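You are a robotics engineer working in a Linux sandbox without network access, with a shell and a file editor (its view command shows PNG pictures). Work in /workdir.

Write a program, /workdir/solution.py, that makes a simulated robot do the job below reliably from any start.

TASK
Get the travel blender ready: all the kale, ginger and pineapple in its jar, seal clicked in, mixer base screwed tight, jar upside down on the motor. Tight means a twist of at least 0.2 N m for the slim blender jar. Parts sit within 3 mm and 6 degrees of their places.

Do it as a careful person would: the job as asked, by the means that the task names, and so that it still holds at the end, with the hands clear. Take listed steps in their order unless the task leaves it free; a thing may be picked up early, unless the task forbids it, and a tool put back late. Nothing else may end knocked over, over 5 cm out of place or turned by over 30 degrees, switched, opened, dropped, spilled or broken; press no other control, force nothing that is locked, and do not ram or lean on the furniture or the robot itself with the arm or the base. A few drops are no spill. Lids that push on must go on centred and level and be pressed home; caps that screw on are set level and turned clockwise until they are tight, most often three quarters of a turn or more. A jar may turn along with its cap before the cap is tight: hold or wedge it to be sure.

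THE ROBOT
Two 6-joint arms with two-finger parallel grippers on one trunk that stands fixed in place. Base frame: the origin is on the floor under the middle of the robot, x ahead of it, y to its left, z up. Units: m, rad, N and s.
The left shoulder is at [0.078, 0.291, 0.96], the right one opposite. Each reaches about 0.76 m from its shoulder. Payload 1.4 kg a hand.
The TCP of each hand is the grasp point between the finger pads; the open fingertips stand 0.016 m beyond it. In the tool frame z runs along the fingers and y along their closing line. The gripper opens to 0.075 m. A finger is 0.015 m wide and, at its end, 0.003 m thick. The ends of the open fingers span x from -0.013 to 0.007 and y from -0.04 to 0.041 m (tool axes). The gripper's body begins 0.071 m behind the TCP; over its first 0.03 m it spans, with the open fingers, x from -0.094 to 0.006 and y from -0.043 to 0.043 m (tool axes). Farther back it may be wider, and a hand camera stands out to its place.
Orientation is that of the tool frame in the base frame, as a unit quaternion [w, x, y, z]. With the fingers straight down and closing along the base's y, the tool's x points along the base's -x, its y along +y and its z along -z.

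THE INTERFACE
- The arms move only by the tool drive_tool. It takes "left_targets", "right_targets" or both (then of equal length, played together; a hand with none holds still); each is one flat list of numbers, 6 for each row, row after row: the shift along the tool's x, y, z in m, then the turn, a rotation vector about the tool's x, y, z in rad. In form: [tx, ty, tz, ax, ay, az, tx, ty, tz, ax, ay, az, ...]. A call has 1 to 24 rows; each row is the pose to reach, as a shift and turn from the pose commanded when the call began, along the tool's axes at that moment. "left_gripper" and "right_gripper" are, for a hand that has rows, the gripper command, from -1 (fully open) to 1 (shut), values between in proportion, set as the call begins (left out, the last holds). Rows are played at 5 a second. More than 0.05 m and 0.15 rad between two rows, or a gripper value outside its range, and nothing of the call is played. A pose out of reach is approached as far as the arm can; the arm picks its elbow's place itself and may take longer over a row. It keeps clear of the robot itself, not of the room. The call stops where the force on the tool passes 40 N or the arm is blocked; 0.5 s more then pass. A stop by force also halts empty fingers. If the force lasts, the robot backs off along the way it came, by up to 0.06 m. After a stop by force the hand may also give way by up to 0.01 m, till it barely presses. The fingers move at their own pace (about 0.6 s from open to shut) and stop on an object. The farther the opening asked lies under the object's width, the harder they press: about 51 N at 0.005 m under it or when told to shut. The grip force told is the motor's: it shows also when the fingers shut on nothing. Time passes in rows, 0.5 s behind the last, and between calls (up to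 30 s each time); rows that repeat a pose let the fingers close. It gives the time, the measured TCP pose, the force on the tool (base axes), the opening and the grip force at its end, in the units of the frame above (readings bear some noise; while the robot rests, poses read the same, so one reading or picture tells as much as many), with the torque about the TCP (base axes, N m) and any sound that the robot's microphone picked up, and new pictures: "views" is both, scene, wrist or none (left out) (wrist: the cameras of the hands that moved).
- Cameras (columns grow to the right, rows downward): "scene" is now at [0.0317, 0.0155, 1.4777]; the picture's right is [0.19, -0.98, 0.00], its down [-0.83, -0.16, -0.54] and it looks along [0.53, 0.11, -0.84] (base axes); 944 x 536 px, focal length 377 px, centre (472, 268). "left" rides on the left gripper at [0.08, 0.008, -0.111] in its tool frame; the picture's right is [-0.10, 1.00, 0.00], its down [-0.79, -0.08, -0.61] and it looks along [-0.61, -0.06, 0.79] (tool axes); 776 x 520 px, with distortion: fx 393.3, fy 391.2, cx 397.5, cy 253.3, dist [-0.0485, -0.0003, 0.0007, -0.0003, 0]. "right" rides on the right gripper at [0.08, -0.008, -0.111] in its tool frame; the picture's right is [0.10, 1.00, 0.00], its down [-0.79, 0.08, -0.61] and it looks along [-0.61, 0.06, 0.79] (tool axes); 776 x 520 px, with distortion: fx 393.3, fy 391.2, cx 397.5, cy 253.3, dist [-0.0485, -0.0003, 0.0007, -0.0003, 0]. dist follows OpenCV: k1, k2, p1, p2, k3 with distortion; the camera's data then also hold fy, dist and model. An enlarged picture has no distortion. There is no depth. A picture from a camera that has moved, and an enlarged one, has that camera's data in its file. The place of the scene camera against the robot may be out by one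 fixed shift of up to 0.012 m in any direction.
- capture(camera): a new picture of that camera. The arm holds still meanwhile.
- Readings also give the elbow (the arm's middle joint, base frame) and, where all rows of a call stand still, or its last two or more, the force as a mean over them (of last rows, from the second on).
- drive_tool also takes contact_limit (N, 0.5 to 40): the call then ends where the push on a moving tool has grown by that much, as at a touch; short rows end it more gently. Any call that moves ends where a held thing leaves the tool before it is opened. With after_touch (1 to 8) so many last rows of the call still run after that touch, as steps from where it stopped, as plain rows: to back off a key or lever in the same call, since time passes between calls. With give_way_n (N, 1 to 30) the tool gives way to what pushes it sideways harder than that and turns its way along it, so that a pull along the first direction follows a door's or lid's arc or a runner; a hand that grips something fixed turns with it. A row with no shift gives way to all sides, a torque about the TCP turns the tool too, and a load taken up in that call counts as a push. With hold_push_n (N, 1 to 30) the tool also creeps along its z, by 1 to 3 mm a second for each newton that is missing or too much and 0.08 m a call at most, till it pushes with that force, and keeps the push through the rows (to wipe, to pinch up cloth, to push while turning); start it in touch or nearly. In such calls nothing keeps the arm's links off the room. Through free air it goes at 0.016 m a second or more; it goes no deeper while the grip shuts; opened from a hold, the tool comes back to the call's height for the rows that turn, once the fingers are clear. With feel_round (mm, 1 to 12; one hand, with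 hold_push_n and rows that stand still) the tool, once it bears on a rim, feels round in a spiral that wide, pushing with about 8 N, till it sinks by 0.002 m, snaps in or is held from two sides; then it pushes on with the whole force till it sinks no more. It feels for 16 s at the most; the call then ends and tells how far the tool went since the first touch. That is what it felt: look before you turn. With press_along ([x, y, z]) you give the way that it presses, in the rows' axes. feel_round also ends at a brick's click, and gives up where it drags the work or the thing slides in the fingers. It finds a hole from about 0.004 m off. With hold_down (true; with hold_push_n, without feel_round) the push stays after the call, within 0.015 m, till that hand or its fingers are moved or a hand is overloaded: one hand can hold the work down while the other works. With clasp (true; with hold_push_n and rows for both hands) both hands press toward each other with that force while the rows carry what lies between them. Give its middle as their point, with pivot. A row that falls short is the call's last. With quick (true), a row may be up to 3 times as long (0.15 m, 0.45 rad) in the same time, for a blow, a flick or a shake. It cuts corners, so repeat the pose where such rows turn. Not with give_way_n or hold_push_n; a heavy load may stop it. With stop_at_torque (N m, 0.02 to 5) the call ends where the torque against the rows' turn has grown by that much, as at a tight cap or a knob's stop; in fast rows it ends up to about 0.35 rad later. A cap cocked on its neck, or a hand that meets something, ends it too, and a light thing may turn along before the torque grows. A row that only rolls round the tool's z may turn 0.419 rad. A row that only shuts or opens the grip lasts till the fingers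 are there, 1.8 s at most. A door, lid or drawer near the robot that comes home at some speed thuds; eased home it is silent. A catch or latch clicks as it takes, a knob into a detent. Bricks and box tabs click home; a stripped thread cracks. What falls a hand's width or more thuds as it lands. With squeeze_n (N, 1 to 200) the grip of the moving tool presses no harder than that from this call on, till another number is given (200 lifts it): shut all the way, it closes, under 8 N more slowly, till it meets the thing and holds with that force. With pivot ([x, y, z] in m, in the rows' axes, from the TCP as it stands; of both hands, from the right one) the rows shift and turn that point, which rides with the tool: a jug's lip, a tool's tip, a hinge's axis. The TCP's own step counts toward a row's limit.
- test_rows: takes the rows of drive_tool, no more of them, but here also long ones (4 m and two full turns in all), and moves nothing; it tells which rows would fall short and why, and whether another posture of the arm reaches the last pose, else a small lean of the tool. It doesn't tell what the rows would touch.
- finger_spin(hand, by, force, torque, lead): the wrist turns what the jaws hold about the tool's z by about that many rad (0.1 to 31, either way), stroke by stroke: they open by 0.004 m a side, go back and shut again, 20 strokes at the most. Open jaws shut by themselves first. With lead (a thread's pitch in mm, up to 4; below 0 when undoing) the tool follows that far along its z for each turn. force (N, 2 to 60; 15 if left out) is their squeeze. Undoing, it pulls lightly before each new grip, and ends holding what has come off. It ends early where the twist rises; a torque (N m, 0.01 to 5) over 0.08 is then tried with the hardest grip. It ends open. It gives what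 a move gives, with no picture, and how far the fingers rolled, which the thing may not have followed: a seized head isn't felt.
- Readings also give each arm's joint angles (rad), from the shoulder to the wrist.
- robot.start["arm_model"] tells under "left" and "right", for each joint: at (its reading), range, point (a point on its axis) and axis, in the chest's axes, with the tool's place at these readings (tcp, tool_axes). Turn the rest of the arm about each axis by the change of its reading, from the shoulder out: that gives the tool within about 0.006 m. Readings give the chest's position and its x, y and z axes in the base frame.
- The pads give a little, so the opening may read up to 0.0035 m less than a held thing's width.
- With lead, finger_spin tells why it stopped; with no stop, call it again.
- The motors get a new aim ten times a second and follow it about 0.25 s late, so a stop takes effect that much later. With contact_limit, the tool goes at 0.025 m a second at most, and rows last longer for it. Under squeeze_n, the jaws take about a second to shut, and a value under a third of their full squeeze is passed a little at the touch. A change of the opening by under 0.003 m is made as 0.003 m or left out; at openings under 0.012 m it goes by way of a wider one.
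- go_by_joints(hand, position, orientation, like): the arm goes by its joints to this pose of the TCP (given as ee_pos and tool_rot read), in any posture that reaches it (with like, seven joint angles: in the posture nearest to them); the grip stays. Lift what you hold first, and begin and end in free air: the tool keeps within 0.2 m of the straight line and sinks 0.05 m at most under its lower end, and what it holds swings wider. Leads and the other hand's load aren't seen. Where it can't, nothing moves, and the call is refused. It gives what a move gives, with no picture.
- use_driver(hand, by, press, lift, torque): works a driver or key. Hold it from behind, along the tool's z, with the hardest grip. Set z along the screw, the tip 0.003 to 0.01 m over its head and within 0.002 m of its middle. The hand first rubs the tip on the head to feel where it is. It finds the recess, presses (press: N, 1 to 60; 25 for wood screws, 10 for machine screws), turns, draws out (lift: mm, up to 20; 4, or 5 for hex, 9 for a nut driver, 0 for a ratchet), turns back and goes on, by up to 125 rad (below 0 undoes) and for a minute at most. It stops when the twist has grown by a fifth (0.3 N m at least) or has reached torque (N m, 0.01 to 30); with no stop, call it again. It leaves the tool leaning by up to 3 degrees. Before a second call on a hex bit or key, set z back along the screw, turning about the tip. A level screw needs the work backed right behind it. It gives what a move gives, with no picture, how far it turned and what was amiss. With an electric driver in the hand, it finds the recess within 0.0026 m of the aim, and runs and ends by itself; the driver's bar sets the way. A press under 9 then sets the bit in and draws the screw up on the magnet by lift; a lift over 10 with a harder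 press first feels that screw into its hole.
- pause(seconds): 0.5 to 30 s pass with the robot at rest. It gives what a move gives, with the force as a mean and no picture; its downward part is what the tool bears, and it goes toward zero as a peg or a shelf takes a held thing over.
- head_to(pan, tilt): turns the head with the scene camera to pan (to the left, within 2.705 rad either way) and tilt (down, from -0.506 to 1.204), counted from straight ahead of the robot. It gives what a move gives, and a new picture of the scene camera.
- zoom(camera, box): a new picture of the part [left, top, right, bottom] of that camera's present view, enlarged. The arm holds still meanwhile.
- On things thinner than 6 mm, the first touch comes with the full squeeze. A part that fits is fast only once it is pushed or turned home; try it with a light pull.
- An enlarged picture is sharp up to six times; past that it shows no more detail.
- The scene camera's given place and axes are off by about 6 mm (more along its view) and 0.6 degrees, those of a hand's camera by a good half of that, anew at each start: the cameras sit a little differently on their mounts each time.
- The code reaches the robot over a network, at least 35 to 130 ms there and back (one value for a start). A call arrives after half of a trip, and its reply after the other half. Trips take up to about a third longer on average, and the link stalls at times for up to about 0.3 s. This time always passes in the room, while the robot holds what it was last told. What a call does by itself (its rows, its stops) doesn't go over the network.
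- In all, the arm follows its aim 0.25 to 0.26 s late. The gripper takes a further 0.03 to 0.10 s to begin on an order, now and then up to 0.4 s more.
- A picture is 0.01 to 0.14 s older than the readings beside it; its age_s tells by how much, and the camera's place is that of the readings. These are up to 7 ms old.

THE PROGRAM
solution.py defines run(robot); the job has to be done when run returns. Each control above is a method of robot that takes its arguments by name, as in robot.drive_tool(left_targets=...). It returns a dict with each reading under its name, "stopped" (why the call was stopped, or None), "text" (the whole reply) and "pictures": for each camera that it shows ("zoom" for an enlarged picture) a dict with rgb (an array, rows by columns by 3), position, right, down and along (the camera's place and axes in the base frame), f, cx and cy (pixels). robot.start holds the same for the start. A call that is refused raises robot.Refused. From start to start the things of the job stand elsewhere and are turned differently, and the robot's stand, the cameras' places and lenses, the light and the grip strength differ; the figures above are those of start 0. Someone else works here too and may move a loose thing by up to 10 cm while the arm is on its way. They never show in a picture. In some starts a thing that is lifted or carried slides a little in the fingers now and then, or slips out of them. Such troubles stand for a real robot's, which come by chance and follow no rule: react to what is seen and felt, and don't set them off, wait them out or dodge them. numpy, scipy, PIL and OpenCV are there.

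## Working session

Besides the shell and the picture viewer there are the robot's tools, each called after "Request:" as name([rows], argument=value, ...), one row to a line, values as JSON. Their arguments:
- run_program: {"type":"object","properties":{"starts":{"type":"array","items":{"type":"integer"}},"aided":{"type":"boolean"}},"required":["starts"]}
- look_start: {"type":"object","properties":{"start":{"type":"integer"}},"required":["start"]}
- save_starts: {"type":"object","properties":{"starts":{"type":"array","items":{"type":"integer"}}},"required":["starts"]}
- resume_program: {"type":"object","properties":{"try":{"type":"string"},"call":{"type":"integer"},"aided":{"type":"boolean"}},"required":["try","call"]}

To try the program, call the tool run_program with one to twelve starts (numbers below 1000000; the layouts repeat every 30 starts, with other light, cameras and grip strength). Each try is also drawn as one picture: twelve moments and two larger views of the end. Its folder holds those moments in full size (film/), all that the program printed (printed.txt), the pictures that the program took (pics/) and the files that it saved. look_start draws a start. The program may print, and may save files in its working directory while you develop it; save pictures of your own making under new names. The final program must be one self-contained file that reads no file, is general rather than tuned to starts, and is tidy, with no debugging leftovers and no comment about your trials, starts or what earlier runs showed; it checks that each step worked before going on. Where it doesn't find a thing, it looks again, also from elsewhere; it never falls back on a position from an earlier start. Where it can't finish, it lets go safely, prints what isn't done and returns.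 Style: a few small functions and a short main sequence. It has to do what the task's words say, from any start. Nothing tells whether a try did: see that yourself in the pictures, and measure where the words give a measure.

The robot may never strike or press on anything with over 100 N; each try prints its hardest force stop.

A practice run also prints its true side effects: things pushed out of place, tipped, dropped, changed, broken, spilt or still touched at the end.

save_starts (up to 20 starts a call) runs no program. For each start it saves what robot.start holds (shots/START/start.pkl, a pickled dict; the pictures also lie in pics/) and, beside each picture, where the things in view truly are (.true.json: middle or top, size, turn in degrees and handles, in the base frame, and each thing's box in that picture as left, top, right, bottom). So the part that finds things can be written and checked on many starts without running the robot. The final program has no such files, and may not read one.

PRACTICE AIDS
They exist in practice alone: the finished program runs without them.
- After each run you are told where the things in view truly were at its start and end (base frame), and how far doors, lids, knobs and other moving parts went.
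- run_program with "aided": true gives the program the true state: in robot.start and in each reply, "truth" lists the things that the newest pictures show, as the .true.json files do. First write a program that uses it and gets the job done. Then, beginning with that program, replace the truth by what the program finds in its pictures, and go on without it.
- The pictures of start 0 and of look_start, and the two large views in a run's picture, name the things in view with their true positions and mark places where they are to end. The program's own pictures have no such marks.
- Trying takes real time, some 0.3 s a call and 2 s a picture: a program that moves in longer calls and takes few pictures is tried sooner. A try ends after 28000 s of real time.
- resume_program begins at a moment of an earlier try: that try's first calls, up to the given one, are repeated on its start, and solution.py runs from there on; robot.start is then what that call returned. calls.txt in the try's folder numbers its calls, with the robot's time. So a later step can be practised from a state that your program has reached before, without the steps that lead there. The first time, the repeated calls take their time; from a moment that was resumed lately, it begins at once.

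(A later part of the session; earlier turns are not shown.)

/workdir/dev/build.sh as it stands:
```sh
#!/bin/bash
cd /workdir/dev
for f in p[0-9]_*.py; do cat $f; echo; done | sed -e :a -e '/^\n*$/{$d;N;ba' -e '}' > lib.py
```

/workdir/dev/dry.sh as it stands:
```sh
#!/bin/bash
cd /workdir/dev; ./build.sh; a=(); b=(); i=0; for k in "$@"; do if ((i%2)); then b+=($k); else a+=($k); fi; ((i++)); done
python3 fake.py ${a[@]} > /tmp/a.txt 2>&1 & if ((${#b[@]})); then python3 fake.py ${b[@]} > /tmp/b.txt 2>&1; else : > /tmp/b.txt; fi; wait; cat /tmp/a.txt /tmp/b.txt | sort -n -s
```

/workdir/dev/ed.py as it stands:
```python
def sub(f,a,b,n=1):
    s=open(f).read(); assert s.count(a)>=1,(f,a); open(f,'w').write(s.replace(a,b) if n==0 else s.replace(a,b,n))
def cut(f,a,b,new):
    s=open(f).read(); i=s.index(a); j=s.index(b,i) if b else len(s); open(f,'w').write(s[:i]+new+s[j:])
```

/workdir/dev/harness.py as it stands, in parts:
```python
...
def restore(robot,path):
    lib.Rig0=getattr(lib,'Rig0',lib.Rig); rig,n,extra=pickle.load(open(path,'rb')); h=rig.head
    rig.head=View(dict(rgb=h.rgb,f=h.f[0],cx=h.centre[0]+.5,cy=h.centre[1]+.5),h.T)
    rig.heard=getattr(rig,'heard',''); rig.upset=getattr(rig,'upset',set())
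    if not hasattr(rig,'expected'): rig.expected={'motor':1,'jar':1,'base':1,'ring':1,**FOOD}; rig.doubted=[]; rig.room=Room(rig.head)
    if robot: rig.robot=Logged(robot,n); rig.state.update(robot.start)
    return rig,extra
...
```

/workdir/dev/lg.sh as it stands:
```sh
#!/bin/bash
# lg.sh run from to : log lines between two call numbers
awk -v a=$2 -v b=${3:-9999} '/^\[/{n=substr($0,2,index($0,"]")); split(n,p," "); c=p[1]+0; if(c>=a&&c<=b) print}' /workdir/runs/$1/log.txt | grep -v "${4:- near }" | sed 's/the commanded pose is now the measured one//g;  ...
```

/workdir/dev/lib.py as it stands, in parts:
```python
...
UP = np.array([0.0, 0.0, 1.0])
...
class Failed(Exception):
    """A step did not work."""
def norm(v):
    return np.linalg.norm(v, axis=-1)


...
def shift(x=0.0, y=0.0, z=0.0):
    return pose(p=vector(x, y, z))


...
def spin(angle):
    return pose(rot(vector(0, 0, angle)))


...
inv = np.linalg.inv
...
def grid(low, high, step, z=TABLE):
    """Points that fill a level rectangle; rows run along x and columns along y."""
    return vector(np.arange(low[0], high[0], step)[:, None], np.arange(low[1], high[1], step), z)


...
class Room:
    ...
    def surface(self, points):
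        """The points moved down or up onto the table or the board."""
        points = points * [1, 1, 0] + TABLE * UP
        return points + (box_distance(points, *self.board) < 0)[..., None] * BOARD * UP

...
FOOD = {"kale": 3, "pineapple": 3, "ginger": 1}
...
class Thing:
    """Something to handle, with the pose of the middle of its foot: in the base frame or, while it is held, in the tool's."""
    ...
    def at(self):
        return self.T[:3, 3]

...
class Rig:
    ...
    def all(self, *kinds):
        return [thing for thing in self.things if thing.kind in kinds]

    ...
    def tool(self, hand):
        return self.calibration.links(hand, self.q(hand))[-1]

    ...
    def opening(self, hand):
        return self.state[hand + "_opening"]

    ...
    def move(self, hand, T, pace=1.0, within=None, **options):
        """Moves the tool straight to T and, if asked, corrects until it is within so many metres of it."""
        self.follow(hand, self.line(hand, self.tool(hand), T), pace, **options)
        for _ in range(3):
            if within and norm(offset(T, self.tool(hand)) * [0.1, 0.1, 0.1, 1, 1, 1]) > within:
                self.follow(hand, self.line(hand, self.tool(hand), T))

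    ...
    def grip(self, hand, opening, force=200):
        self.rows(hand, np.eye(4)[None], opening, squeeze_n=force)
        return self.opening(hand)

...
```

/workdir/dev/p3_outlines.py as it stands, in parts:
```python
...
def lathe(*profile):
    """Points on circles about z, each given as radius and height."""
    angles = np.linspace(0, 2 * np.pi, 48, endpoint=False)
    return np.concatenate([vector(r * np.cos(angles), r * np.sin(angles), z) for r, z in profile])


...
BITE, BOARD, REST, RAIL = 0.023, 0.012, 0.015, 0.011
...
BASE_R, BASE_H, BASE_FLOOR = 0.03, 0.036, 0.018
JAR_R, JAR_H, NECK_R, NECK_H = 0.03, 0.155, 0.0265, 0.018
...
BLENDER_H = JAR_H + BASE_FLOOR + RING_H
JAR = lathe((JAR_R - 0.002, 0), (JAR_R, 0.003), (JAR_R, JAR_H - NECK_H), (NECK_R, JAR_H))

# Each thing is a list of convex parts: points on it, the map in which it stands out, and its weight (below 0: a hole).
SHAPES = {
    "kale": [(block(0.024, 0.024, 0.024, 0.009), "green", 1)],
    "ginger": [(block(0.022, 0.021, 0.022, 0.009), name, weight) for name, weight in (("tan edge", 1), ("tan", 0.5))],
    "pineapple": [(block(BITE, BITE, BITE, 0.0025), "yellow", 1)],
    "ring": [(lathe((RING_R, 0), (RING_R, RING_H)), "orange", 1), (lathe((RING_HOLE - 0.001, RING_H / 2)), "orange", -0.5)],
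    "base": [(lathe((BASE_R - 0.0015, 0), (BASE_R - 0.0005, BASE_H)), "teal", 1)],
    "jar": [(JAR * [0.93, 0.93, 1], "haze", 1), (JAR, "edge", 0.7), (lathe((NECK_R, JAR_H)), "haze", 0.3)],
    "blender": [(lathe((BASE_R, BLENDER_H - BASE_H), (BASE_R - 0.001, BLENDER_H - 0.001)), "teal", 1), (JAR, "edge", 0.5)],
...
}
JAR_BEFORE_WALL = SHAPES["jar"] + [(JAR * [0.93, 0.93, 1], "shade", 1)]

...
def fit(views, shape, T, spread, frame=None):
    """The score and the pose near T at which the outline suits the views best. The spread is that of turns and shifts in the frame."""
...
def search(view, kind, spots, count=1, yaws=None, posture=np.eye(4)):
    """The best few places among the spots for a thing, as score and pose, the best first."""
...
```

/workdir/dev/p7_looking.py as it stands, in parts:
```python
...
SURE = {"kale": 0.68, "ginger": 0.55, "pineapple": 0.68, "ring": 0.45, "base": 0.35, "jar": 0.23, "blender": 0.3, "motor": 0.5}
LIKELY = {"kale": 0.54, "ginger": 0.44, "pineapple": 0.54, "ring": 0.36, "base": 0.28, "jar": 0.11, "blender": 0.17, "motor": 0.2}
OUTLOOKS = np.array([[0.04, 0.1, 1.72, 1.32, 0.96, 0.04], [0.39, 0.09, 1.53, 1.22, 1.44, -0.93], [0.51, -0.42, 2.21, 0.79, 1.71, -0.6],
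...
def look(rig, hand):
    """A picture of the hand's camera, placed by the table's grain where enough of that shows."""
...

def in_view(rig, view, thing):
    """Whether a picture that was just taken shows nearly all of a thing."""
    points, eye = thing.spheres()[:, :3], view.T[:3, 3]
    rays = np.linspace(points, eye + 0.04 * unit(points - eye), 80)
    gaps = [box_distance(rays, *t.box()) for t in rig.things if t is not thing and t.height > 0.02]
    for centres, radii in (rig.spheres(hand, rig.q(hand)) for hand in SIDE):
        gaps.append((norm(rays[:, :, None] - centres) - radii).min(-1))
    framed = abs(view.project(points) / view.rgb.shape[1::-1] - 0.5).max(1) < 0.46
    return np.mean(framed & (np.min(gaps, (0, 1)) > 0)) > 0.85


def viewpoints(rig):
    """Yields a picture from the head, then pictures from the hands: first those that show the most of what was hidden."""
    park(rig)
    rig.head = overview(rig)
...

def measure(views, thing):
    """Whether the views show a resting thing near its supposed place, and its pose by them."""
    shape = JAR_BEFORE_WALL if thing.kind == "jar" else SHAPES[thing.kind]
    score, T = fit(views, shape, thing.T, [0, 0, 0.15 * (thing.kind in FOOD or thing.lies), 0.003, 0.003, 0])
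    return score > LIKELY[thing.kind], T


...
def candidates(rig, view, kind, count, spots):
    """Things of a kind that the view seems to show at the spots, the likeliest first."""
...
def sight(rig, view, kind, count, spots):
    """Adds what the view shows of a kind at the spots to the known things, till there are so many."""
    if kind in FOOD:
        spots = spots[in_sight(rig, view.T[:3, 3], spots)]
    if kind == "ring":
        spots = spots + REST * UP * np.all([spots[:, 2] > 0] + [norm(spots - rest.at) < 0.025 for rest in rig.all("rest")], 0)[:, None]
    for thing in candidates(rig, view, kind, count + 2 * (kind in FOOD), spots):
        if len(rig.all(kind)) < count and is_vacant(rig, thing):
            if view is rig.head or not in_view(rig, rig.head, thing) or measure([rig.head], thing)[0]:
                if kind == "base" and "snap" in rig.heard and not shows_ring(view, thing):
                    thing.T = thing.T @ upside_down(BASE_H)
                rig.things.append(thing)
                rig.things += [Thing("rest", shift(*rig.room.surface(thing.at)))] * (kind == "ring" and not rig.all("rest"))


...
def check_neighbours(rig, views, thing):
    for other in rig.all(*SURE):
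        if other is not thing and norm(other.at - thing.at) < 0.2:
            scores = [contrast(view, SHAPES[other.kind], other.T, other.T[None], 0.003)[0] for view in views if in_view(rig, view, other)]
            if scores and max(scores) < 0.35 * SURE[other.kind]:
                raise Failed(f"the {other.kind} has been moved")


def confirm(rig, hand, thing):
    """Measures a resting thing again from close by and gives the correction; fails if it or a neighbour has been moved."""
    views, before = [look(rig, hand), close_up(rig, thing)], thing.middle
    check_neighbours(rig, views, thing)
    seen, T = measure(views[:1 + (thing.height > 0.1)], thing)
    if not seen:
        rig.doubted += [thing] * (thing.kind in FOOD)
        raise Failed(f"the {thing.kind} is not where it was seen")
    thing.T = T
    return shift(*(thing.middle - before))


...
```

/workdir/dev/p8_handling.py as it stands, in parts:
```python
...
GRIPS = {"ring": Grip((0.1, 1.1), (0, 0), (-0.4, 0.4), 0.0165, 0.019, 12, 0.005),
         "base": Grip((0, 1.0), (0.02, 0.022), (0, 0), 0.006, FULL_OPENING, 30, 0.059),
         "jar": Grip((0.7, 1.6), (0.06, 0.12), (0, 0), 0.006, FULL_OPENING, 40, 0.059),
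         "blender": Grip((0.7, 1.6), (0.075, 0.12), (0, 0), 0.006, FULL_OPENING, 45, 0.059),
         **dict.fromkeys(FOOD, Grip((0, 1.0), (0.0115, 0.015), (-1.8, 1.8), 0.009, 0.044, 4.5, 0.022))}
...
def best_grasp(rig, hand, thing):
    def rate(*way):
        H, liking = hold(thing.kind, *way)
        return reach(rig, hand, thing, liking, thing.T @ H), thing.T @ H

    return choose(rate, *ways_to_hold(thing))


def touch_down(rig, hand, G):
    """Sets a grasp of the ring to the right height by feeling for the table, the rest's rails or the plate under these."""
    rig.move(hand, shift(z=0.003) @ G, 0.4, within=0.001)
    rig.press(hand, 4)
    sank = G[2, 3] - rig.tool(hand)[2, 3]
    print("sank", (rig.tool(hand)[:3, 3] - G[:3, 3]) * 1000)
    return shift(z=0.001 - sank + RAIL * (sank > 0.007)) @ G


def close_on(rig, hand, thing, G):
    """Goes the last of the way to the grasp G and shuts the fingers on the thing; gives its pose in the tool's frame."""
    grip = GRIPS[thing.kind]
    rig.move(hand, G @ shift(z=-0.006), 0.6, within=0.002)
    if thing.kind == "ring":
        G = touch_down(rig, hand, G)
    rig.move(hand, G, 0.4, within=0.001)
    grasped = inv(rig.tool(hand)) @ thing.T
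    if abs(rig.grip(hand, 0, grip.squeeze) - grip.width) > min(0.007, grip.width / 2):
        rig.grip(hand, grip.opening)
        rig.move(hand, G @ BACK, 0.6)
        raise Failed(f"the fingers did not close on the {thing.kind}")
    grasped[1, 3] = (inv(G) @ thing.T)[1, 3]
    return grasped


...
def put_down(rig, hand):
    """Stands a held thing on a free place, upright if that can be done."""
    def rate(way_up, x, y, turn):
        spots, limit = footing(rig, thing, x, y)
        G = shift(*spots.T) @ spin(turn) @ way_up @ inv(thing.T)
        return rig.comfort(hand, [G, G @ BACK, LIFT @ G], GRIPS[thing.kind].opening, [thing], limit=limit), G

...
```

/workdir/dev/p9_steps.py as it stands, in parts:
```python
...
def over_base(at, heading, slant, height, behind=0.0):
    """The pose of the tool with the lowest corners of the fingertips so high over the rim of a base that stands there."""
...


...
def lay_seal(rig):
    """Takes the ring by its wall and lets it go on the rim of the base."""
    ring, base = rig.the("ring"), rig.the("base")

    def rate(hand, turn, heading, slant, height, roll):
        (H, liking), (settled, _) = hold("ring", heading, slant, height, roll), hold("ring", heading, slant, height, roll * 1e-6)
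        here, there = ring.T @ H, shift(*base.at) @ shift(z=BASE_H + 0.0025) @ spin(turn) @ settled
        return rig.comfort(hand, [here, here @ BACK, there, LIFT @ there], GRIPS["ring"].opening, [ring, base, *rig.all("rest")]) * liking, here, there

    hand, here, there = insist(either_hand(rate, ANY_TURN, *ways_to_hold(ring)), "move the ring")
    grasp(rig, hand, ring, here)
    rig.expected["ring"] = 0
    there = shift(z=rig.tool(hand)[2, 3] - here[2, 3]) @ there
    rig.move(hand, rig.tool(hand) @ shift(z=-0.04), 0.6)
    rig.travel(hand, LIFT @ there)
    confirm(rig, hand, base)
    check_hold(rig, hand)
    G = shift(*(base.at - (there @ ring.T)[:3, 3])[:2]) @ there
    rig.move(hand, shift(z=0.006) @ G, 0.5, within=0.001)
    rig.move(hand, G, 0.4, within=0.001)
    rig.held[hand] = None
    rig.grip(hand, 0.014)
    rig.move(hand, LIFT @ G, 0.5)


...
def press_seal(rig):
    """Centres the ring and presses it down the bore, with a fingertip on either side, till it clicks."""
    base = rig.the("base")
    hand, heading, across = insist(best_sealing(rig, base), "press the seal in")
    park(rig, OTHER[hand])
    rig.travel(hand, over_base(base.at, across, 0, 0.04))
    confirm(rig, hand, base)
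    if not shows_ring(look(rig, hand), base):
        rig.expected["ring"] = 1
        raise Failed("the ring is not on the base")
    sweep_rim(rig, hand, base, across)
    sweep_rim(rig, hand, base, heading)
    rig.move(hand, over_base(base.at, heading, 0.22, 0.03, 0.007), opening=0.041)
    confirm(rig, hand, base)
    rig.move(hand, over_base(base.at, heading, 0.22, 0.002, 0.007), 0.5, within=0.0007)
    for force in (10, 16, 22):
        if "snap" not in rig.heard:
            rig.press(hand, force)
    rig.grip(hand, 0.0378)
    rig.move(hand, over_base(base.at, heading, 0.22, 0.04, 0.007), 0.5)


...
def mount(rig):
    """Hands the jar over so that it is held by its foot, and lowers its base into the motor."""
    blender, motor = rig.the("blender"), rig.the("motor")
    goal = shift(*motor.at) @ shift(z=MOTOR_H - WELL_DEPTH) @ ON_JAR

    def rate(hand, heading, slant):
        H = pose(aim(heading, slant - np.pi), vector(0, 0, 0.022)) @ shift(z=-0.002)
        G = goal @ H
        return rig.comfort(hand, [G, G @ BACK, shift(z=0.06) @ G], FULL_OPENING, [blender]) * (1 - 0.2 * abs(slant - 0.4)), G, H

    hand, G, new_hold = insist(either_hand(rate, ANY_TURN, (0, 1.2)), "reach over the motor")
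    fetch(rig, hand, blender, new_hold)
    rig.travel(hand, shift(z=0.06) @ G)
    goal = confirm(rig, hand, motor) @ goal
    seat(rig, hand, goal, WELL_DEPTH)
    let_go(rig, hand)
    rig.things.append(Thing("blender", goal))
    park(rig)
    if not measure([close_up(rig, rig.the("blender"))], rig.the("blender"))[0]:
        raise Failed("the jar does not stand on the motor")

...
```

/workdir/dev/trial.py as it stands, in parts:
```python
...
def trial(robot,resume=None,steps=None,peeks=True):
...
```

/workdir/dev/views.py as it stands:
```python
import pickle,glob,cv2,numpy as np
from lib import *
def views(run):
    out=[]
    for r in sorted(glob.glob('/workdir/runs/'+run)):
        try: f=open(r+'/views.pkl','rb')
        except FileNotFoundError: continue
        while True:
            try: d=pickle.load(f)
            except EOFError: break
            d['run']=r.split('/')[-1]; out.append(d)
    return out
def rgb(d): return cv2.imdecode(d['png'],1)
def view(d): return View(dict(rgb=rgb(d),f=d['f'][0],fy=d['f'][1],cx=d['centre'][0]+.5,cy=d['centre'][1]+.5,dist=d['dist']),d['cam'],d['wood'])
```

```bash
cd /workdir/dev; cat ed.py; cat > e1.py <<'E'
from ed import *
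sub('p3_outlines.py','''JAR = lathe((JAR_R - 0.002, 0), (JAR_R, 0.003), (JAR_R, JAR_H - NECK_H), (NECK_R, JAR_H))
''','''JAR, MOUTH = lathe((JAR_R - 0.002, 0), (JAR_R, 0.003), (JAR_R, JAR_H - NECK_H), (NECK_R, JAR_H)), lathe((NECK_R, JAR_H))
''')
sub('p3_outlines.py','(JAR, "edge", 0.7), (lathe((NECK_R, JAR_H)), "haze", 0.3)],','(JAR, "edge", 0.7), (MOUTH, "haze", 0.3)],')
sub('p3_outlines.py','JAR_BEFORE_WALL = SHAPES["jar"] + [(JAR * [0.93, 0.93, 1], "shade", 1)]',
 'JAR_FROM_CLOSE_BY = [(JAR, "haze", 1), (JAR, "edge", 0.7), (MOUTH, "haze", 0.7), (MOUTH, "edge", 0.7), (JAR * [0.93, 0.93, 1], "shade", 1)]')
f='p7_looking.py'
sub(f,'"base": 0.28, "jar": 0.11,','"base": 0.28, "jar": 0.16,')
sub(f,'''def in_view(rig, view, thing):
    """Whether a picture that was just taken shows nearly all of a thing."""''','''def visible(rig, view, thing):
    """How much of a thing shows in a picture that was just taken."""''')
sub(f,'''    return np.mean(framed & (np.min(gaps, (0, 1)) > 0)) > 0.85
''','''    return np.mean(framed & (np.min(gaps, (0, 1)) > 0))


def in_view(rig, view, thing):
    return visible(rig, view, thing) > 0.85
''')
sub(f,'''def measure(views, thing):
    """Whether the views show a resting thing near its supposed place, and its pose by them."""
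    shape = JAR_BEFORE_WALL if thing.kind == "jar" else SHAPES[thing.kind]
    score, T = fit(views, shape, thing.T, [0, 0, 0.15 * (thing.kind in FOOD or thing.lies), 0.003, 0.003, 0])
    return score > LIKELY[thing.kind], T
''','''def measure(rig, views, thing):
    """Whether the views show a resting thing near its supposed place, and its pose by them."""
    shape, share = SHAPES[thing.kind], 1
    if thing.kind == "jar":
        shape, share = JAR_FROM_CLOSE_BY, np.clip(np.mean([visible(rig, view, thing) for view in views]), 0.4, 1)
    score, T = fit(views, shape, thing.T, [0, 0, 0.15 * (thing.kind in FOOD or thing.lies), 0.003, 0.003, 0])
    return score > share * LIKELY[thing.kind], T
''')
sub(f,'''    if kind == "ring":
        spots = spots + REST * UP * np.all([spots[:, 2] > 0] + [norm(spots - rest.at) < 0.025 for rest in rig.all("rest")], 0)[:, None]
    for thing in candidates(rig, view, kind, count + 2 * (kind in FOOD), spots):''','''    for thing in candidates(rig, view, kind, count + 2 * (kind in FOOD), spots + REST * UP * (kind == "ring")):''')
sub(f,'or measure([rig.head], thing)[0]:','or kind == "ring" or measure(rig, [rig.head], thing)[0]:')
sub(f,'''                rig.things += [Thing("rest", shift(*rig.room.surface(thing.at)))] * (kind == "ring" and not rig.all("rest"))
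''','''                if kind == "ring" and kind not in rig.upset and all(norm((rest.at - thing.at)[:2]) > 0.01 for rest in rig.all("rest")):
                    rig.things.append(Thing("rest", shift(*rig.room.surface(thing.at))))
''')
sub(f,'''    for other in rig.all(*SURE):
        if other''','''    for other in rig.all("jar", "blender", "base", "motor", *FOOD):
        if other''')
sub(f,'''def confirm(rig, hand, thing):''','''def level_ring(rig, view, ring):
    """The pose of the ring on its rest or on the table, whichever suits its size in a close view."""
    spots = rig.room.surface(grid(ring.at - 0.028, ring.at + 0.028, 0.004).reshape(-1, 3))
    found = [best for height in (0, REST) for best in search(view, "ring", spots + height * UP)]
    return max(found, key=lambda f: f[0], default=(0, ring.T))[1]


def confirm(rig, hand, thing):''')
sub(f,'''    seen, T = measure(views[:1 + (thing.height > 0.1)], thing)
''','''    if thing.kind == "ring":
        thing.T = level_ring(rig, views[0], thing)
    seen, T = measure(rig, views[:1 + (thing.height > 0.1)], thing)
''')
f='p8_handling.py'
cut(f,'def touch_down(','def close_on(','''def feel_for_ring(rig, hand, G):
    """Lowers a grasp step by step till the fingers catch the ring's upper edge. A little lower they hold it, but not the rails under it."""
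    for height in np.arange(0.004, -0.007, -0.0012):
        rig.move(hand, shift(z=height) @ G, 0.4, within=0.0007)
        caught = rig.grip(hand, 0, GRIPS["ring"].squeeze) > 0.002
        print("felt", round(height * 1000, 1), (rig.tool(hand)[:3, 3] - G[:3, 3]) * 1000, rig.opening(hand))
        rig.grip(hand, GRIPS["ring"].opening)
        if caught:
            break
    return shift(z=rig.tool(hand)[2, 3] - G[2, 3] - 0.0015) @ G


''')
sub(f,'''    rig.move(hand, G @ shift(z=-0.006), 0.6, within=0.002)
    if thing.kind == "ring":
        G = touch_down(rig, hand, G)
''','''    rig.move(hand, shift(z=0.004 * (thing.kind == "ring")) @ G @ shift(z=-0.006), 0.6, within=0.002)
    if thing.kind == "ring":
        G = feel_for_ring(rig, hand, G)
''')
f='p9_steps.py'
sub(f,'''    there = shift(z=rig.tool(hand)[2, 3] - here[2, 3]) @ there
''','''    there = shift(z=base.at[2] + BASE_H + 0.0025 - (there @ ring.T)[2, 3]) @ there
''')
sub(f,'''    rig.grip(hand, 0.0378)
    rig.move(hand, over_base(base.at, heading, 0.22, 0.04, 0.007), 0.5)
''','''    pressed = rig.tool(hand)
    rig.move(hand, shift(z=0.055) @ pressed, 0.5)
    if not measure(rig, [look(rig, hand)], base)[0]:
        rig.move(hand, shift(z=0.004) @ pressed, 0.4)
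        rig.grip(hand, 0.038)
        rig.move(hand, shift(z=0.055) @ pressed, 0.5)
''')
sub(f,'if not measure([close_up','if not measure(rig, [close_up')
E
PYTHONPATH=. python3 e1.py && ./build.sh && cat > /tmp/t.py <<'E'
import sys; sys.path.insert(0,'/workdir/dev')
from harness import *
rig,_=restore(None,'/workdir/runs/043_start156/cal.pkl')
ins=lib.insist
def insist(c,w): print(w,round(c[0],2)); raise Failed('x')
lib.insist=insist
ch=lib.choose
def choose(*a):
    r=ch(*a); print('  choose %.2f'%r[0]); return r
for p in rig.all(*FOOD):
    s,G=best_grasp(rig,'left',p)
    if s<=0: continue
    rig.things.remove(p); T=p.T; p.T=inv(shift(z=-0.001)@G)@p.T; rig.held['left']=p; print(p.kind,'%.2f'%s,G[:3,2].round(2))
    lib.choose=choose
    try: put_down(rig,'left')
    except Failed: pass
    lib.choose=ch; p.T=T; rig.things.append(p); rig.held['left']=None
E
python3 /tmp/t.py
```

```text
def sub(f,a,b,n=1):
    s=open(f).read(); assert s.count(a)>=1,(f,a); open(f,'w').write(s.replace(a,b) if n==0 else s.replace(a,b,n))
def cut(f,a,b,new):
    s=open(f).read(); i=s.index(a); j=s.index(b,i) if b else len(s); open(f,'w').write(s[:i]+new+s[j:])
kale 0.98 [ 0.02 -0.02 -1.  ]
  choose 0.90
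put the kale down 0.9
kale 1.00 [ 0. -0. -1.]
  choose 0.94
put the kale down 0.94
pineapple 0.99 [ 0.01  0.   -1.  ]
  choose 0.90
put the pineapple down 0.9
pineapple 0.97 [ 0.03 -0.04 -1.  ]
  choose 0.90
put the pineapple down 0.9
pineapple 0.99 [-0.03 -0.03 -1.  ]
  choose 0.90
put the pineapple down 0.9
ginger 0.91 [ 0.57  0.08 -0.82]
  choose 0.90
put the ginger down 0.9
kale 0.16 [ 0.21 -0.12 -0.97]
  choose 0.60
put the kale down 0.6
```

```bash
cd /workdir/dev; W=200 ./lg.sh 043_start156 196 212; python3 - <<'E'
from views import *
for d in views('043_start156'):
    if 203<=d['n']<=216: print(d['n'],d['label'],d['kind'],d['T'][:3,3].round(4),d['tools']['left'][:3].round(3).tolist(),d['tools']['right'][:3,3].round(3))
E
```

```text
[197 323s] put_in T[0.581 0.143 0.763] z[ 0.25 -0.23 -0.94] left kale@[0.583 0.141 0.74 ] 
[197 323s] plan reach over the jar 1.02
[197 323s] take left kale@[0.583 0.141 0.74 ] T[0.581 0.143 0.763] z[ 0.25 -0.23 -0.94] 
[197 323s] grasp left kale@[0.583 0.141 0.74 ] T[0.581 0.143 0.763] z[ 0.25 -0.23 -0.94] 
[201 333s] fit kale 0.90 moved [ 0. 0. 3.4 -0.1 -0.1 0. ] err [-0. -1. 0.]
[201 333s] close_on left kale@[0.583 0.14 0.74 ] T[0.581 0.142 0.763] z[ 0.25 -0.23 -0.94] 
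[212 345s] in hand kale err [ 2. -0. 3.] open 0.0266 5.2
212 taken kale [0.5837 0.1416 0.7807] [[-0.954, -0.17, 0.248, 0.581], [-0.227, 0.947, -0.226, 0.143], [-0.197, -0.272, -0.942, 0.803]] [ 0.311 -0.298  1.31 ]
215 confirm jar [0.2797 0.1638 0.752 ] [[-0.895, -0.447, 0.016, 0.276], [-0.446, 0.895, 0.008, 0.162], [-0.018, 0.0, -1.0, 0.966]] [ 0.311 -0.298  1.31 ]
215 confirm jar [0.2797 0.1638 0.752 ] [[-0.895, -0.447, 0.016, 0.276], [-0.446, 0.895, 0.008, 0.162], [-0.018, 0.0, -1.0, 0.966]] [ 0.311 -0.298  1.31 ]
```

```bash
cd /workdir/dev; cat > e2.py <<'E'
from ed import *
f='p8_handling.py'
sub(f,'G = shift(*spots.T) @ spin(turn) @ way_up @ inv(thing.T)','G = shift(*(spots + 0.004 * UP).T) @ spin(turn) @ way_up @ inv(thing.T)')
E
PYTHONPATH=. python3 e2.py && ./build.sh && ./dry.sh 1 2>&1 | tail -3; cat > /workdir/solution.py <<'E'
import sys; sys.path.insert(0,'/workdir/dev')
from trial import *
def run(robot):
    lib.fill_jar=lambda rig:None
    lib.screw_base=lambda rig:None
    lib.mount=lambda rig:None
    trial(robot)
E
```

```text
    if not measure(rig, [look(rig, hand)], base)[0]:
           ~~~~~~~^^^^^^^^^^^^^^^^^^^^^^^^^^^^^^
TypeError: dry.<locals>.<lambda>() takes 2 positional arguments but 3 were given
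```

```bash
cd /workdir/dev; cat fake.py | cut -c1-200; cat dry.sh
```

```text
"""kinematic dry run of the planning"""
from harness import *
import glob,traceback
class Fake:
    def __init__(s,rig): s.rig=rig; s.n=0; s.t=0; s.start={}; s.low=[]; s.Refused=KeyError
    def drive_tool(s,**k):
        rig=s.rig; h='left' if 'left_targets' in k else 'right'; r=np.reshape(k[h+'_targets'],(-1,6)); s.n+=1; s.t+=0.2*len(r)+0.65
        assert len(r)<=24
        P=pose(rot(r[:,3:]),r[:,:3]); d=norm(offset(P,np.r_[np.eye(4)[None],P[:-1]]).reshape(-1,2,3)); assert (d<[0.15,0.05]).all(),d
        q,m=joints(h,chain(h,rig.q(h))[-1]@P[-1]); out={h+'_joint angles':np.insert(q,2,0),'stopped':None,h+'_wrist_torque':[0,0,1],OTHER[h]+'_wrist_torque':[0,0,-1]}
        if h+'_gripper' in k:
            o=(1-k[h+'_gripper'])/2*0.075; out[h+'_opening']=o if o>0 else {4.5:0.022,12:0.005}.get(k.get('squeeze_n'),0.059)
        if 'hold_push_n' in k: out['heard']='snap'
        if 'stop_at_torque' in k:
            s.strokes=getattr(s,'strokes',0)+1
            if s.strokes>4: out.update({'stopped':'torque',h+'_joint angles':rig.state[h+'_joint angles']})
        return out
def dry(run,steps=None,verbose=False):
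    rig,e=restore(None,run+'/cal.pkl'); rig.robot=Fake(rig); rig.room=Room(rig.head); log=[]
    lib.look=lib.close_up=lambda *a:None
    lib.shows_ring=lambda *a:True; lib.check_hold=lambda *a:0; lib.measure=lambda v,t:(True,t.T); lib.touch_down=lambda rig,h,G:G
    def seat(rig,hand,goal,d):
        G=goal @ spin(bearing((inv(goal) @ rig.carried(hand).T)[:3, 0])) @ inv(rig.held[hand].T); rig.move(hand,shift(z=d+0.008)@G); rig.move(hand,G)
    lib.seat=seat
    def set_down(rig,hand,G): rig.travel(hand,LIFT@G); rig.move(hand,G); leave(rig,hand)
    lib.set_down=set_down
    lib.confirm=lambda *a:np.eye(4)
    def viewpoints(rig): park(rig); return []
    lib.viewpoints=viewpoints
    def survey(rig,**w): park(rig)
    lib.survey=survey
    def insist(c,what):
        log.append('%s %s%.2f'%(what,c[1][0].upper() if isinstance(c[1],str) else '',c[0])); return INSIST(c,what)
    lib.insist=insist
    t=time.process_time()
    for step in steps or (fill_jar,fit_seal,screw_base,mount):
        try: step(rig)
        except Failed as e: log.append('FAILED %s: %s'%(step.__name__,e)); log.append(str([f.name for f in traceback.extract_tb(e.__traceback__)][1:])); break
        if step is fill_jar: log.append('jar at %s'%rig.the('jar').at.round(2))
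        if step is fit_seal: log.append('base at %s'%rig.the('base').at.round(2))
    food=[float(l.split()[-1].strip('LR!')) for l in log if l.startswith(('take the food','reach over the jar'))]
    print(int(run.split('start')[1])%30,'cpu %.0f t %.0f'%(time.process_time()-t,rig.robot.t),'food %.2f |'%min(food+[9]),' | '.join(l.replace('the ','') for l in log if not l.startswith(('take the fo
    return rig
INSIST=lib.insist
CALS={int(r.split('start')[1].split('/')[0])%30:r[:-8] for r in sorted(glob.glob('/workdir/runs/*/cal.pkl')) if int(r.split('/')[3][:3])>=32}
if __name__=='__main__':
    lib.print=lambda *a:None
    for k in [int(a) for a in sys.argv[1:]] or sorted(CALS): dry(CALS[k])
#!/bin/bash
cd /workdir/dev; ./build.sh; a=(); b=(); i=0; for k in "$@"; do if ((i%2)); then b+=($k); else a+=($k); fi; ((i++)); done
python3 fake.py ${a[@]} > /tmp/a.txt 2>&1 & if ((${#b[@]})); then python3 fake.py ${b[@]} > /tmp/b.txt 2>&1; else : > /tmp/b.txt; fi; wait; cat /tmp/a.txt /tmp/b.txt | sort -n -s
```

```bash
cd /workdir/dev; sed -i 's/lib.measure=lambda v,t:(True,t.T); lib.touch_down=lambda rig,h,G:G/lib.measure=lambda rig,v,t:(True,t.T)/' fake.py; ./dry.sh 1 2>&1 | tail -3 | cut -c1-300
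```

```text
1 cpu 15 t 323 food 0.92 | stand jar R0.90 | move jar L1.00 | jar at [0.3  0.22 0.75] | move ring R0.06 | press seal in R0.96 | base at [ 0.48 -0.11  0.74] | screw base on R0.91 | take base 1.00 | hand base over 0.85 | reach over motor L0.96 | take blender 1.00 | hand blender over 0.93
```

Request:
run_program(starts=[151,154,157,158,133,140,142,144], aided=true)

```text
start 151: the program ran to its end; ended at 316 s after 230 calls; force stops 1, the hardest at 40 N; side effects: none; picture: runs/046_start151/film.png
truly, at the start (base frame, m): small mixer base middle [0.476, -0.107, 0.758], turned -106.0 degrees; pineapple cube middle [0.281, 0.048, 0.752], turned -73.0 degrees; pineapple cube middle [0.462, 0.0, 0.752], turned -144.0 degrees; pineapple cube middle [0.535, 0.245, 0.752], turned 115.0 degrees; ginger nub middle [0.464, 0.261, 0.751], turned -83.0 degrees; kale wad middle [0.422, 0.088, 0.752], turned 57.0 degrees; kale wad middle [0.357, 0.022, 0.752], turned 75.0 degrees; kale wad middle [0.441, 0.314, 0.752], turned 129.0 degrees; seal ring middle [0.735, -0.055, 0.757], turned -45.0 degrees; slim blender jar middle [0.609, 0.024, 0.817], turned 110.0 degrees; ginger shot pack middle [0.244, 0.477, 0.758], turned 43.0 degrees; green mailer right lid wing middle [0.151, 0.541, 0.741], turned to 0.0 degrees (shut 90.0, open 0.0); green mailer lid middle [0.083, 0.606, 0.741], turned to -0.0 degrees (shut 90.0, open 0.0); green mailer tuck flap middle [0.134, 0.657, 0.741], turned to 0.0 degrees (shut 90.0, open 0.0); green mailer back wall middle [0.03, 0.553, 0.741], turned to -0.0 degrees (shut 90.0, open 0.0); leaflet middle [0.257, 0.78, 0.873], turned -45.0 degrees
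truly, at the end (base frame, m): small mixer base middle [0.476, -0.107, 0.758], turned -106.0 degrees; pineapple cube middle [0.281, 0.048, 0.752], turned -73.0 degrees; pineapple cube middle [0.462, 0.0, 0.752], turned -144.0 degrees; pineapple cube middle [0.535, 0.245, 0.752], turned 115.0 degrees; ginger nub middle [0.464, 0.261, 0.751], turned -83.0 degrees; kale wad middle [0.422, 0.088, 0.752], turned 57.0 degrees; kale wad middle [0.357, 0.022, 0.752], turned 75.0 degrees; kale wad middle [0.441, 0.314, 0.752], turned 129.0 degrees; seal ring middle [0.753, -0.066, 0.757], turned -45.0 degrees; slim blender jar middle [0.609, 0.024, 0.817], turned 110.0 degrees
truly, parts that move: green mailer right lid wing turns from 90 (shut) to 0 (open) degrees: 0 at the start, 0 to 0 on the way, 0 at the end; green mailer lid turns from 90 (shut) to 0 (open) degrees: -0 at the start, -0 to -0 on the way, -0 at the end; green mailer tuck flap turns from 90 (shut) to 0 (open) degrees: 0 at the start, 0 to 0 on the way, 0 at the end; green mailer back wall turns from 90 (shut) to 0 (open) degrees: -0 at the start, -0 to -0 on the way, -0 at the end
  ! close_on call 125 the fingers did not close on the ring
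  ! close_on call 192 the fingers did not close on the ring
  ! lay_seal call 199 there is no room to move the ring
  ! lay_seal call 205 there is no room to move the ring
  ! lay_seal call 211 there is no room to move the ring
  ! lay_seal call 217 there is no room to move the ring
  ! lay_seal call 223 there is no room to move the ring
  ! lay_seal call 229 there is no room to move the ring
Not done: clicking the seal in, screwing the base tight, setting the jar on the motor.
cpu 73 rss 333 MB

start 154: the program ran to its end; ended at 260 s after 184 calls; force stops 0; side effects: none; picture: runs/046_start154/film.png
truly, at the start (base frame, m): small mixer base middle [0.538, -0.158, 0.758], turned 85.0 degrees; pineapple cube middle [0.364, -0.053, 0.752], turned -117.0 degrees; pineapple cube middle [0.327, 0.325, 0.752], turned -35.0 degrees; pineapple cube middle [0.453, 0.228, 0.752], turned 82.0 degrees; ginger nub middle [0.691, -0.066, 0.751], turned 128.0 degrees; kale wad middle [0.474, -0.011, 0.752], turned -35.0 degrees; kale wad middle [0.378, 0.266, 0.752], turned -25.0 degrees; kale wad middle [0.287, 0.036, 0.752], turned -34.0 degrees; seal ring middle [0.728, -0.184, 0.757], turned -44.0 degrees; slim blender jar middle [0.637, -0.017, 0.817], turned 163.0 degrees; small chopping board middle [0.339, 0.148, 0.746], turned -45.0 degrees; ginger shot pack middle [0.244, 0.407, 0.758], turned 43.0 degrees; travel blender motor middle [0.548, 0.067, 0.791], turned -45.0 degrees
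truly, at the end (base frame, m): small mixer base middle [0.467, -0.183, 0.758], turned 141.0 degrees; pineapple cube middle [0.364, -0.053, 0.752], turned -117.0 degrees; pineapple cube middle [0.327, 0.325, 0.752], turned -35.0 degrees; pineapple cube middle [0.453, 0.228, 0.752], turned 82.0 degrees; ginger nub middle [0.691, -0.066, 0.751], turned 128.0 degrees; kale wad middle [0.474, -0.011, 0.752], turned -35.0 degrees; kale wad middle [0.378, 0.266, 0.752], turned -25.0 degrees; kale wad middle [0.287, 0.036, 0.752], turned -34.0 degrees; seal ring middle [0.467, -0.183, 0.76], turned -104.0 degrees; slim blender jar middle [0.637, -0.017, 0.817], turned 163.0 degrees
cpu 60 rss 346 MB

start 157: the program ran to its end; ended at 211 s after 143 calls; force stops 0; side effects: none; picture: runs/046_start157/film.png
truly, at the start (base frame, m): small mixer base middle [0.314, 0.059, 0.758], turned -159.0 degrees; pineapple cube middle [0.457, 0.296, 0.752], turned 44.0 degrees; pineapple cube middle [0.46, 0.021, 0.752], turned -172.0 degrees; pineapple cube middle [0.517, -0.046, 0.752], turned 23.0 degrees; ginger nub middle [0.28, 0.123, 0.751], turned 67.0 degrees; kale wad middle [0.368, 0.346, 0.752], turned -167.0 degrees; kale wad middle [0.493, 0.241, 0.752], turned 14.0 degrees; kale wad middle [0.321, 0.391, 0.752], turned 176.0 degrees; seal ring middle [0.72, -0.119, 0.757], turned -32.0 degrees; slim blender jar middle [0.637, 0.018, 0.817], turned 164.0 degrees; small chopping board middle [0.339, 0.219, 0.746], turned -45.0 degrees; travel blender motor middle [0.548, 0.138, 0.791], turned -45.0 degrees; ginger shot pack middle [0.244, 0.477, 0.758], turned 43.0 degrees; leaflet middle [0.658, 0.355, 0.873], turned -60.0 degrees
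truly, at the end (base frame, m): small mixer base middle [0.314, 0.059, 0.758], turned -159.0 degrees; pineapple cube middle [0.457, 0.296, 0.752], turned 44.0 degrees; pineapple cube middle [0.46, 0.021, 0.752], turned -172.0 degrees; pineapple cube middle [0.517, -0.046, 0.752], turned 23.0 degrees; ginger nub middle [0.28, 0.123, 0.751], turned 67.0 degrees; kale wad middle [0.368, 0.346, 0.752], turned -167.0 degrees; kale wad middle [0.493, 0.241, 0.752], turned 14.0 degrees; kale wad middle [0.321, 0.391, 0.752], turned 176.0 degrees; seal ring middle [0.314, 0.059, 0.76], turned 58.0 degrees; slim blender jar middle [0.637, 0.018, 0.817], turned 164.0 degrees
truly, parts that move: green mailer right lid wing turns from 90 (shut) to 0 (open) degrees: 0 at the start, 0 to 0 on the way, 0 at the end; green mailer right inner wall turns from 90 (shut) to 0 (open) degrees: 0 at the start, 0 to 0 on the way, 0 at the end; green mailer right wall top turns from 90 (shut) to 0 (open) degrees: 0 at the start, 0 to 0 on the way, 0 at the end; green mailer right outer wall turns from 90 (shut) to 0 (open) degrees: 0 at the start, 0 to 0 on the way, 0 at the end
cpu 53 rss 342 MB

start 158: the program ran to its end; ended at 401 s after 205 calls; force stops 0; side effects: none; picture: runs/046_start158/film.png
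truly, at the start (base frame, m): small mixer base middle [0.496, 0.317, 0.758], turned 173.0 degrees; pineapple cube middle [0.247, 0.262, 0.764], turned -69.0 degrees; pineapple cube middle [0.291, 0.086, 0.752], turned 70.0 degrees; pineapple cube middle [0.392, -0.012, 0.752], turned -41.0 degrees; ginger nub middle [0.528, 0.015, 0.751], turned 43.0 degrees; kale wad middle [0.245, 0.426, 0.752], turned 100.0 degrees; kale wad middle [0.394, 0.326, 0.752], turned -92.0 degrees; kale wad middle [0.363, 0.245, 0.764], turned -68.0 degrees; seal ring middle [0.689, -0.046, 0.757], turned -12.0 degrees; slim blender jar middle [0.614, 0.207, 0.817], turned 135.0 degrees; small chopping board middle [0.313, 0.241, 0.746], turned -48.0 degrees; travel blender motor middle [0.513, 0.173, 0.791], turned -45.0 degrees; leaflet middle [0.684, 0.361, 0.873], turned -44.0 degrees
truly, at the end (base frame, m): small mixer base middle [0.494, 0.312, 0.758], turned 169.0 degrees; pineapple cube middle [0.247, 0.262, 0.764], turned -69.0 degrees; pineapple cube middle [0.291, 0.086, 0.752], turned 70.0 degrees; pineapple cube middle [0.392, -0.012, 0.752], turned -41.0 degrees; ginger nub middle [0.528, 0.015, 0.751], turned 43.0 degrees; kale wad middle [0.245, 0.426, 0.752], turned 100.0 degrees; kale wad middle [0.394, 0.326, 0.752], turned -92.0 degrees; kale wad middle [0.363, 0.245, 0.764], turned -68.0 degrees; seal ring middle [0.494, 0.312, 0.76], turned 20.0 degrees; slim blender jar middle [0.614, 0.207, 0.817], turned 135.0 degrees
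cpu 88 rss 339 MB

start 133: the program ran to its end; ended at 260 s after 189 calls; force stops 1, the hardest at 40 N; side effects: none; picture: runs/046_start133/film.png
truly, at the start (base frame, m): small mixer base middle [0.336, -0.385, 0.758], turned -93.0 degrees; pineapple cube middle [0.305, -0.195, 0.752], turned -109.0 degrees; pineapple cube middle [0.399, -0.19, 0.752], turned -77.0 degrees; pineapple cube middle [0.324, -0.099, 0.752], turned 47.0 degrees; ginger nub middle [0.57, -0.144, 0.751], turned -146.0 degrees; kale wad middle [0.582, -0.019, 0.752], turned -126.0 degrees; kale wad middle [0.522, 0.115, 0.752], turned -136.0 degrees; kale wad middle [0.389, -0.308, 0.752], turned 116.0 degrees; seal ring middle [0.504, -0.54, 0.757], turned -65.0 degrees; slim blender jar middle [0.568, -0.406, 0.817], turned 104.0 degrees; small chopping board middle [0.445, -0.035, 0.746], turned -90.0 degrees; travel blender motor middle [0.535, -0.24, 0.791], turned -90.0 degrees; green mailer right inner wall middle [0.386, 0.253, 0.741], turned to 0.0 degrees (shut 90.0, open 0.0); green mailer right wall top middle [0.386, 0.28, 0.741], turned to 0.0 degrees (shut 90.0, open 0.0); drying rest middle [0.504, -0.54, 0.747], turned -65.0 degrees; green mailer right front ear middle [0.311, 0.313, 0.741], turned to -0.0 degrees (shut 90.0, open 0.0)
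truly, at the end (base frame, m): small mixer base middle [0.338, -0.385, 0.758], turned -93.0 degrees; pineapple cube middle [0.305, -0.195, 0.752], turned -109.0 degrees; pineapple cube middle [0.399, -0.19, 0.752], turned -77.0 degrees; pineapple cube middle [0.324, -0.099, 0.752], turned 47.0 degrees; ginger nub middle [0.57, -0.144, 0.751], turned -146.0 degrees; kale wad middle [0.582, -0.019, 0.752], turned -126.0 degrees; kale wad middle [0.522, 0.115, 0.752], turned -136.0 degrees; kale wad middle [0.389, -0.308, 0.752], turned 116.0 degrees; seal ring middle [0.338, -0.385, 0.76], turned -123.0 degrees; slim blender jar middle [0.568, -0.406, 0.817], turned 104.0 degrees
truly, parts that move: green mailer right inner wall turns from 90 (shut) to 0 (open) degrees: 0 at the start, 0 to 0 on the way, 0 at the end; green mailer right wall top turns from 90 (shut) to 0 (open) degrees: 0 at the start, 0 to 0 on the way, 0 at the end; green mailer right front ear turns from 90 (shut) to 0 (open) degrees: -0 at the start, -0 to -0 on the way, -0 at the end; green mailer right outer wall turns from 90 (shut) to 0 (open) degrees: 0 at the start, 0 to 0 on the way, 0 at the end; green mailer right back ear turns from 90 (shut) to 0 (open) degrees: 0 at the start, 0 to 0 on the way, 0 at the end; green mailer front wall turns from 90 (shut) to 0 (open) degrees: 0 at the start, 0 to 0 on the way, 0 at the end
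cpu 55 rss 372 MB

start 140: the program ran to its end; ended at 294 s after 203 calls; force stops 0; side effects: none; picture: runs/046_start140/film.png
truly, at the start (base frame, m): small mixer base middle [0.703, -0.267, 0.758], turned 24.0 degrees; pineapple cube middle [0.323, -0.047, 0.752], turned 144.0 degrees; pineapple cube middle [0.44, -0.041, 0.752], turned 160.0 degrees; pineapple cube middle [0.45, 0.034, 0.752], turned 27.0 degrees; ginger nub middle [0.502, -0.113, 0.751], turned -52.0 degrees; kale wad middle [0.455, 0.25, 0.752], turned -110.0 degrees; kale wad middle [0.313, 0.221, 0.764], turned -52.0 degrees; kale wad middle [0.501, 0.193, 0.752], turned 109.0 degrees; seal ring middle [0.581, -0.222, 0.757], turned -54.0 degrees; slim blender jar middle [0.663, -0.048, 0.817], turned 157.0 degrees; small chopping board middle [0.311, 0.179, 0.746], turned -44.0 degrees; travel blender motor middle [0.548, 0.067, 0.791], turned -45.0 degrees; drying rest middle [0.581, -0.222, 0.747], turned -54.0 degrees; ginger shot pack middle [0.244, 0.407, 0.758], turned 43.0 degrees
truly, at the end (base frame, m): small mixer base middle [0.262, 0.077, 0.758], turned 156.0 degrees; pineapple cube middle [0.323, -0.047, 0.752], turned 144.0 degrees; pineapple cube middle [0.44, -0.041, 0.752], turned 160.0 degrees; pineapple cube middle [0.45, 0.034, 0.752], turned 27.0 degrees; ginger nub middle [0.502, -0.113, 0.751], turned -52.0 degrees; kale wad middle [0.455, 0.25, 0.752], turned -110.0 degrees; kale wad middle [0.313, 0.221, 0.764], turned -52.0 degrees; kale wad middle [0.501, 0.193, 0.752], turned 109.0 degrees; seal ring middle [0.262, 0.077, 0.76], turned 29.0 degrees; slim blender jar middle [0.663, -0.048, 0.817], turned 157.0 degrees
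truly, parts that move: green mailer right inner wall turns from 90 (shut) to 0 (open) degrees: 0 at the start, 0 to 0 on the way, 0 at the end; green mailer right wall top turns from 90 (shut) to 0 (open) degrees: 0 at the start, 0 to 0 on the way, 0 at the end; green mailer right outer wall turns from 90 (shut) to 0 (open) degrees: 0 at the start, 0 to 0 on the way, 0 at the end; green mailer right front ear turns from 90 (shut) to 0 (open) degrees: -0 at the start, -0 to -0 on the way, -0 at the end
  ! press_seal call 134 the base is not where it was seen
  ! press_seal call 144 the base is not where it was seen
cpu 76 rss 347 MB

start 142: the program ran to its end; ended at 211 s after 143 calls; force stops 0; side effects: none; picture: runs/046_start142/film.png
truly, at the start (base frame, m): small mixer base middle [0.371, -0.23, 0.758], turned 64.0 degrees; pineapple cube middle [0.279, 0.018, 0.752], turned -50.0 degrees; pineapple cube middle [0.519, 0.093, 0.752], turned 91.0 degrees; pineapple cube middle [0.497, 0.008, 0.752], turned -43.0 degrees; ginger nub middle [0.329, -0.045, 0.751], turned -70.0 degrees; kale wad middle [0.536, 0.172, 0.752], turned 56.0 degrees; kale wad middle [0.482, 0.269, 0.752], turned -11.0 degrees; kale wad middle [0.354, -0.147, 0.752], turned -8.0 degrees; seal ring middle [0.441, -0.398, 0.757], turned -56.0 degrees; slim blender jar middle [0.52, -0.229, 0.817], turned 65.0 degrees; green mailer right front ear middle [0.261, 0.463, 0.741], turned to -0.0 degrees (shut 90.0, open 0.0); green mailer right wall top middle [0.336, 0.43, 0.741], turned to 0.0 degrees (shut 90.0, open 0.0); green mailer right outer wall middle [0.336, 0.457, 0.741], turned to 0.0 degrees (shut 90.0, open 0.0); green mailer right inner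 wall middle [0.336, 0.403, 0.741], turned to 0.0 degrees (shut 90.0, open 0.0); green mailer right back ear middle [0.411, 0.463, 0.741], turned to 0.0 degrees (shut 90.0, open 0.0); green mailer front wall middle [0.26, 0.57, 0.741], turned to 0.0 degrees (shut 90.0, open 0.0)
truly, at the end (base frame, m): small mixer base middle [0.372, -0.232, 0.758], turned 71.0 degrees; pineapple cube middle [0.279, 0.018, 0.752], turned -50.0 degrees; pineapple cube middle [0.519, 0.093, 0.752], turned 91.0 degrees; pineapple cube middle [0.497, 0.008, 0.752], turned -43.0 degrees; ginger nub middle [0.329, -0.045, 0.751], turned -70.0 degrees; kale wad middle [0.536, 0.172, 0.752], turned 56.0 degrees; kale wad middle [0.482, 0.269, 0.752], turned -11.0 degrees; kale wad middle [0.354, -0.147, 0.752], turned -8.0 degrees; seal ring middle [0.372, -0.232, 0.76], turned 68.0 degrees; slim blender jar middle [0.52, -0.229, 0.817], turned 65.0 degrees
truly, parts that move: green mailer right front ear turns from 90 (shut) to 0 (open) degrees: -0 at the start, -0 to -0 on the way, -0 at the end; green mailer right wall top turns from 90 (shut) to 0 (open) degrees: 0 at the start, 0 to 0 on the way, 0 at the end; green mailer right outer wall turns from 90 (shut) to 0 (open) degrees: 0 at the start, 0 to 0 on the way, 0 at the end; green mailer right inner wall turns from 90 (shut) to 0 (open) degrees: 0 at the start, 0 to 0 on the way, 0 at the end; green mailer right back ear turns from 90 (shut) to 0 (open) degrees: 0 at the start, 0 to 0 on the way, 0 at the end; green mailer front wall turns from 90 (shut) to 0 (open) degrees: 0 at the start, 0 to 0 on the way, 0 at the end
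cpu 58 rss 386 MB

start 144: the program ran to its end; ended at 232 s after 164 calls; force stops 0; side effects: none; picture: runs/046_start144/film.png
truly, at the start (base frame, m): small mixer base middle [0.262, 0.022, 0.758], turned 51.0 degrees; pineapple cube middle [0.24, 0.177, 0.764], turned -66.0 degrees; pineapple cube middle [0.503, -0.04, 0.752], turned -50.0 degrees; pineapple cube middle [0.632, 0.054, 0.752], turned 77.0 degrees; ginger nub middle [0.253, 0.351, 0.751], turned -118.0 degrees; kale wad middle [0.218, 0.074, 0.752], turned -5.0 degrees; kale wad middle [0.407, -0.076, 0.752], turned -153.0 degrees; kale wad middle [0.445, 0.213, 0.752], turned 16.0 degrees; seal ring middle [0.545, -0.184, 0.757], turned -58.0 degrees; slim blender jar middle [0.569, -0.064, 0.817], turned 145.0 degrees; small chopping board middle [0.307, 0.16, 0.746], turned -45.0 degrees; travel blender motor middle [0.513, 0.103, 0.791], turned -45.0 degrees; ginger shot pack middle [0.209, 0.442, 0.758], turned 43.0 degrees
truly, at the end (base frame, m): small mixer base middle [0.263, 0.023, 0.758], turned 51.0 degrees; pineapple cube middle [0.24, 0.177, 0.764], turned -66.0 degrees; pineapple cube middle [0.503, -0.04, 0.752], turned -50.0 degrees; pineapple cube middle [0.632, 0.054, 0.752], turned 77.0 degrees; ginger nub middle [0.253, 0.351, 0.751], turned -118.0 degrees; kale wad middle [0.218, 0.074, 0.752], turned -5.0 degrees; kale wad middle [0.407, -0.076, 0.752], turned -153.0 degrees; kale wad middle [0.445, 0.213, 0.752], turned 16.0 degrees; seal ring middle [0.263, 0.023, 0.76], turned 103.0 degrees; slim blender jar middle [0.569, -0.064, 0.817], turned 145.0 degrees
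truly, parts that move: green mailer right lid wing turns from 90 (shut) to 0 (open) degrees: 0 at the start, 0 to 0 on the way, 0 at the end
cpu 53 rss 375 MB
```

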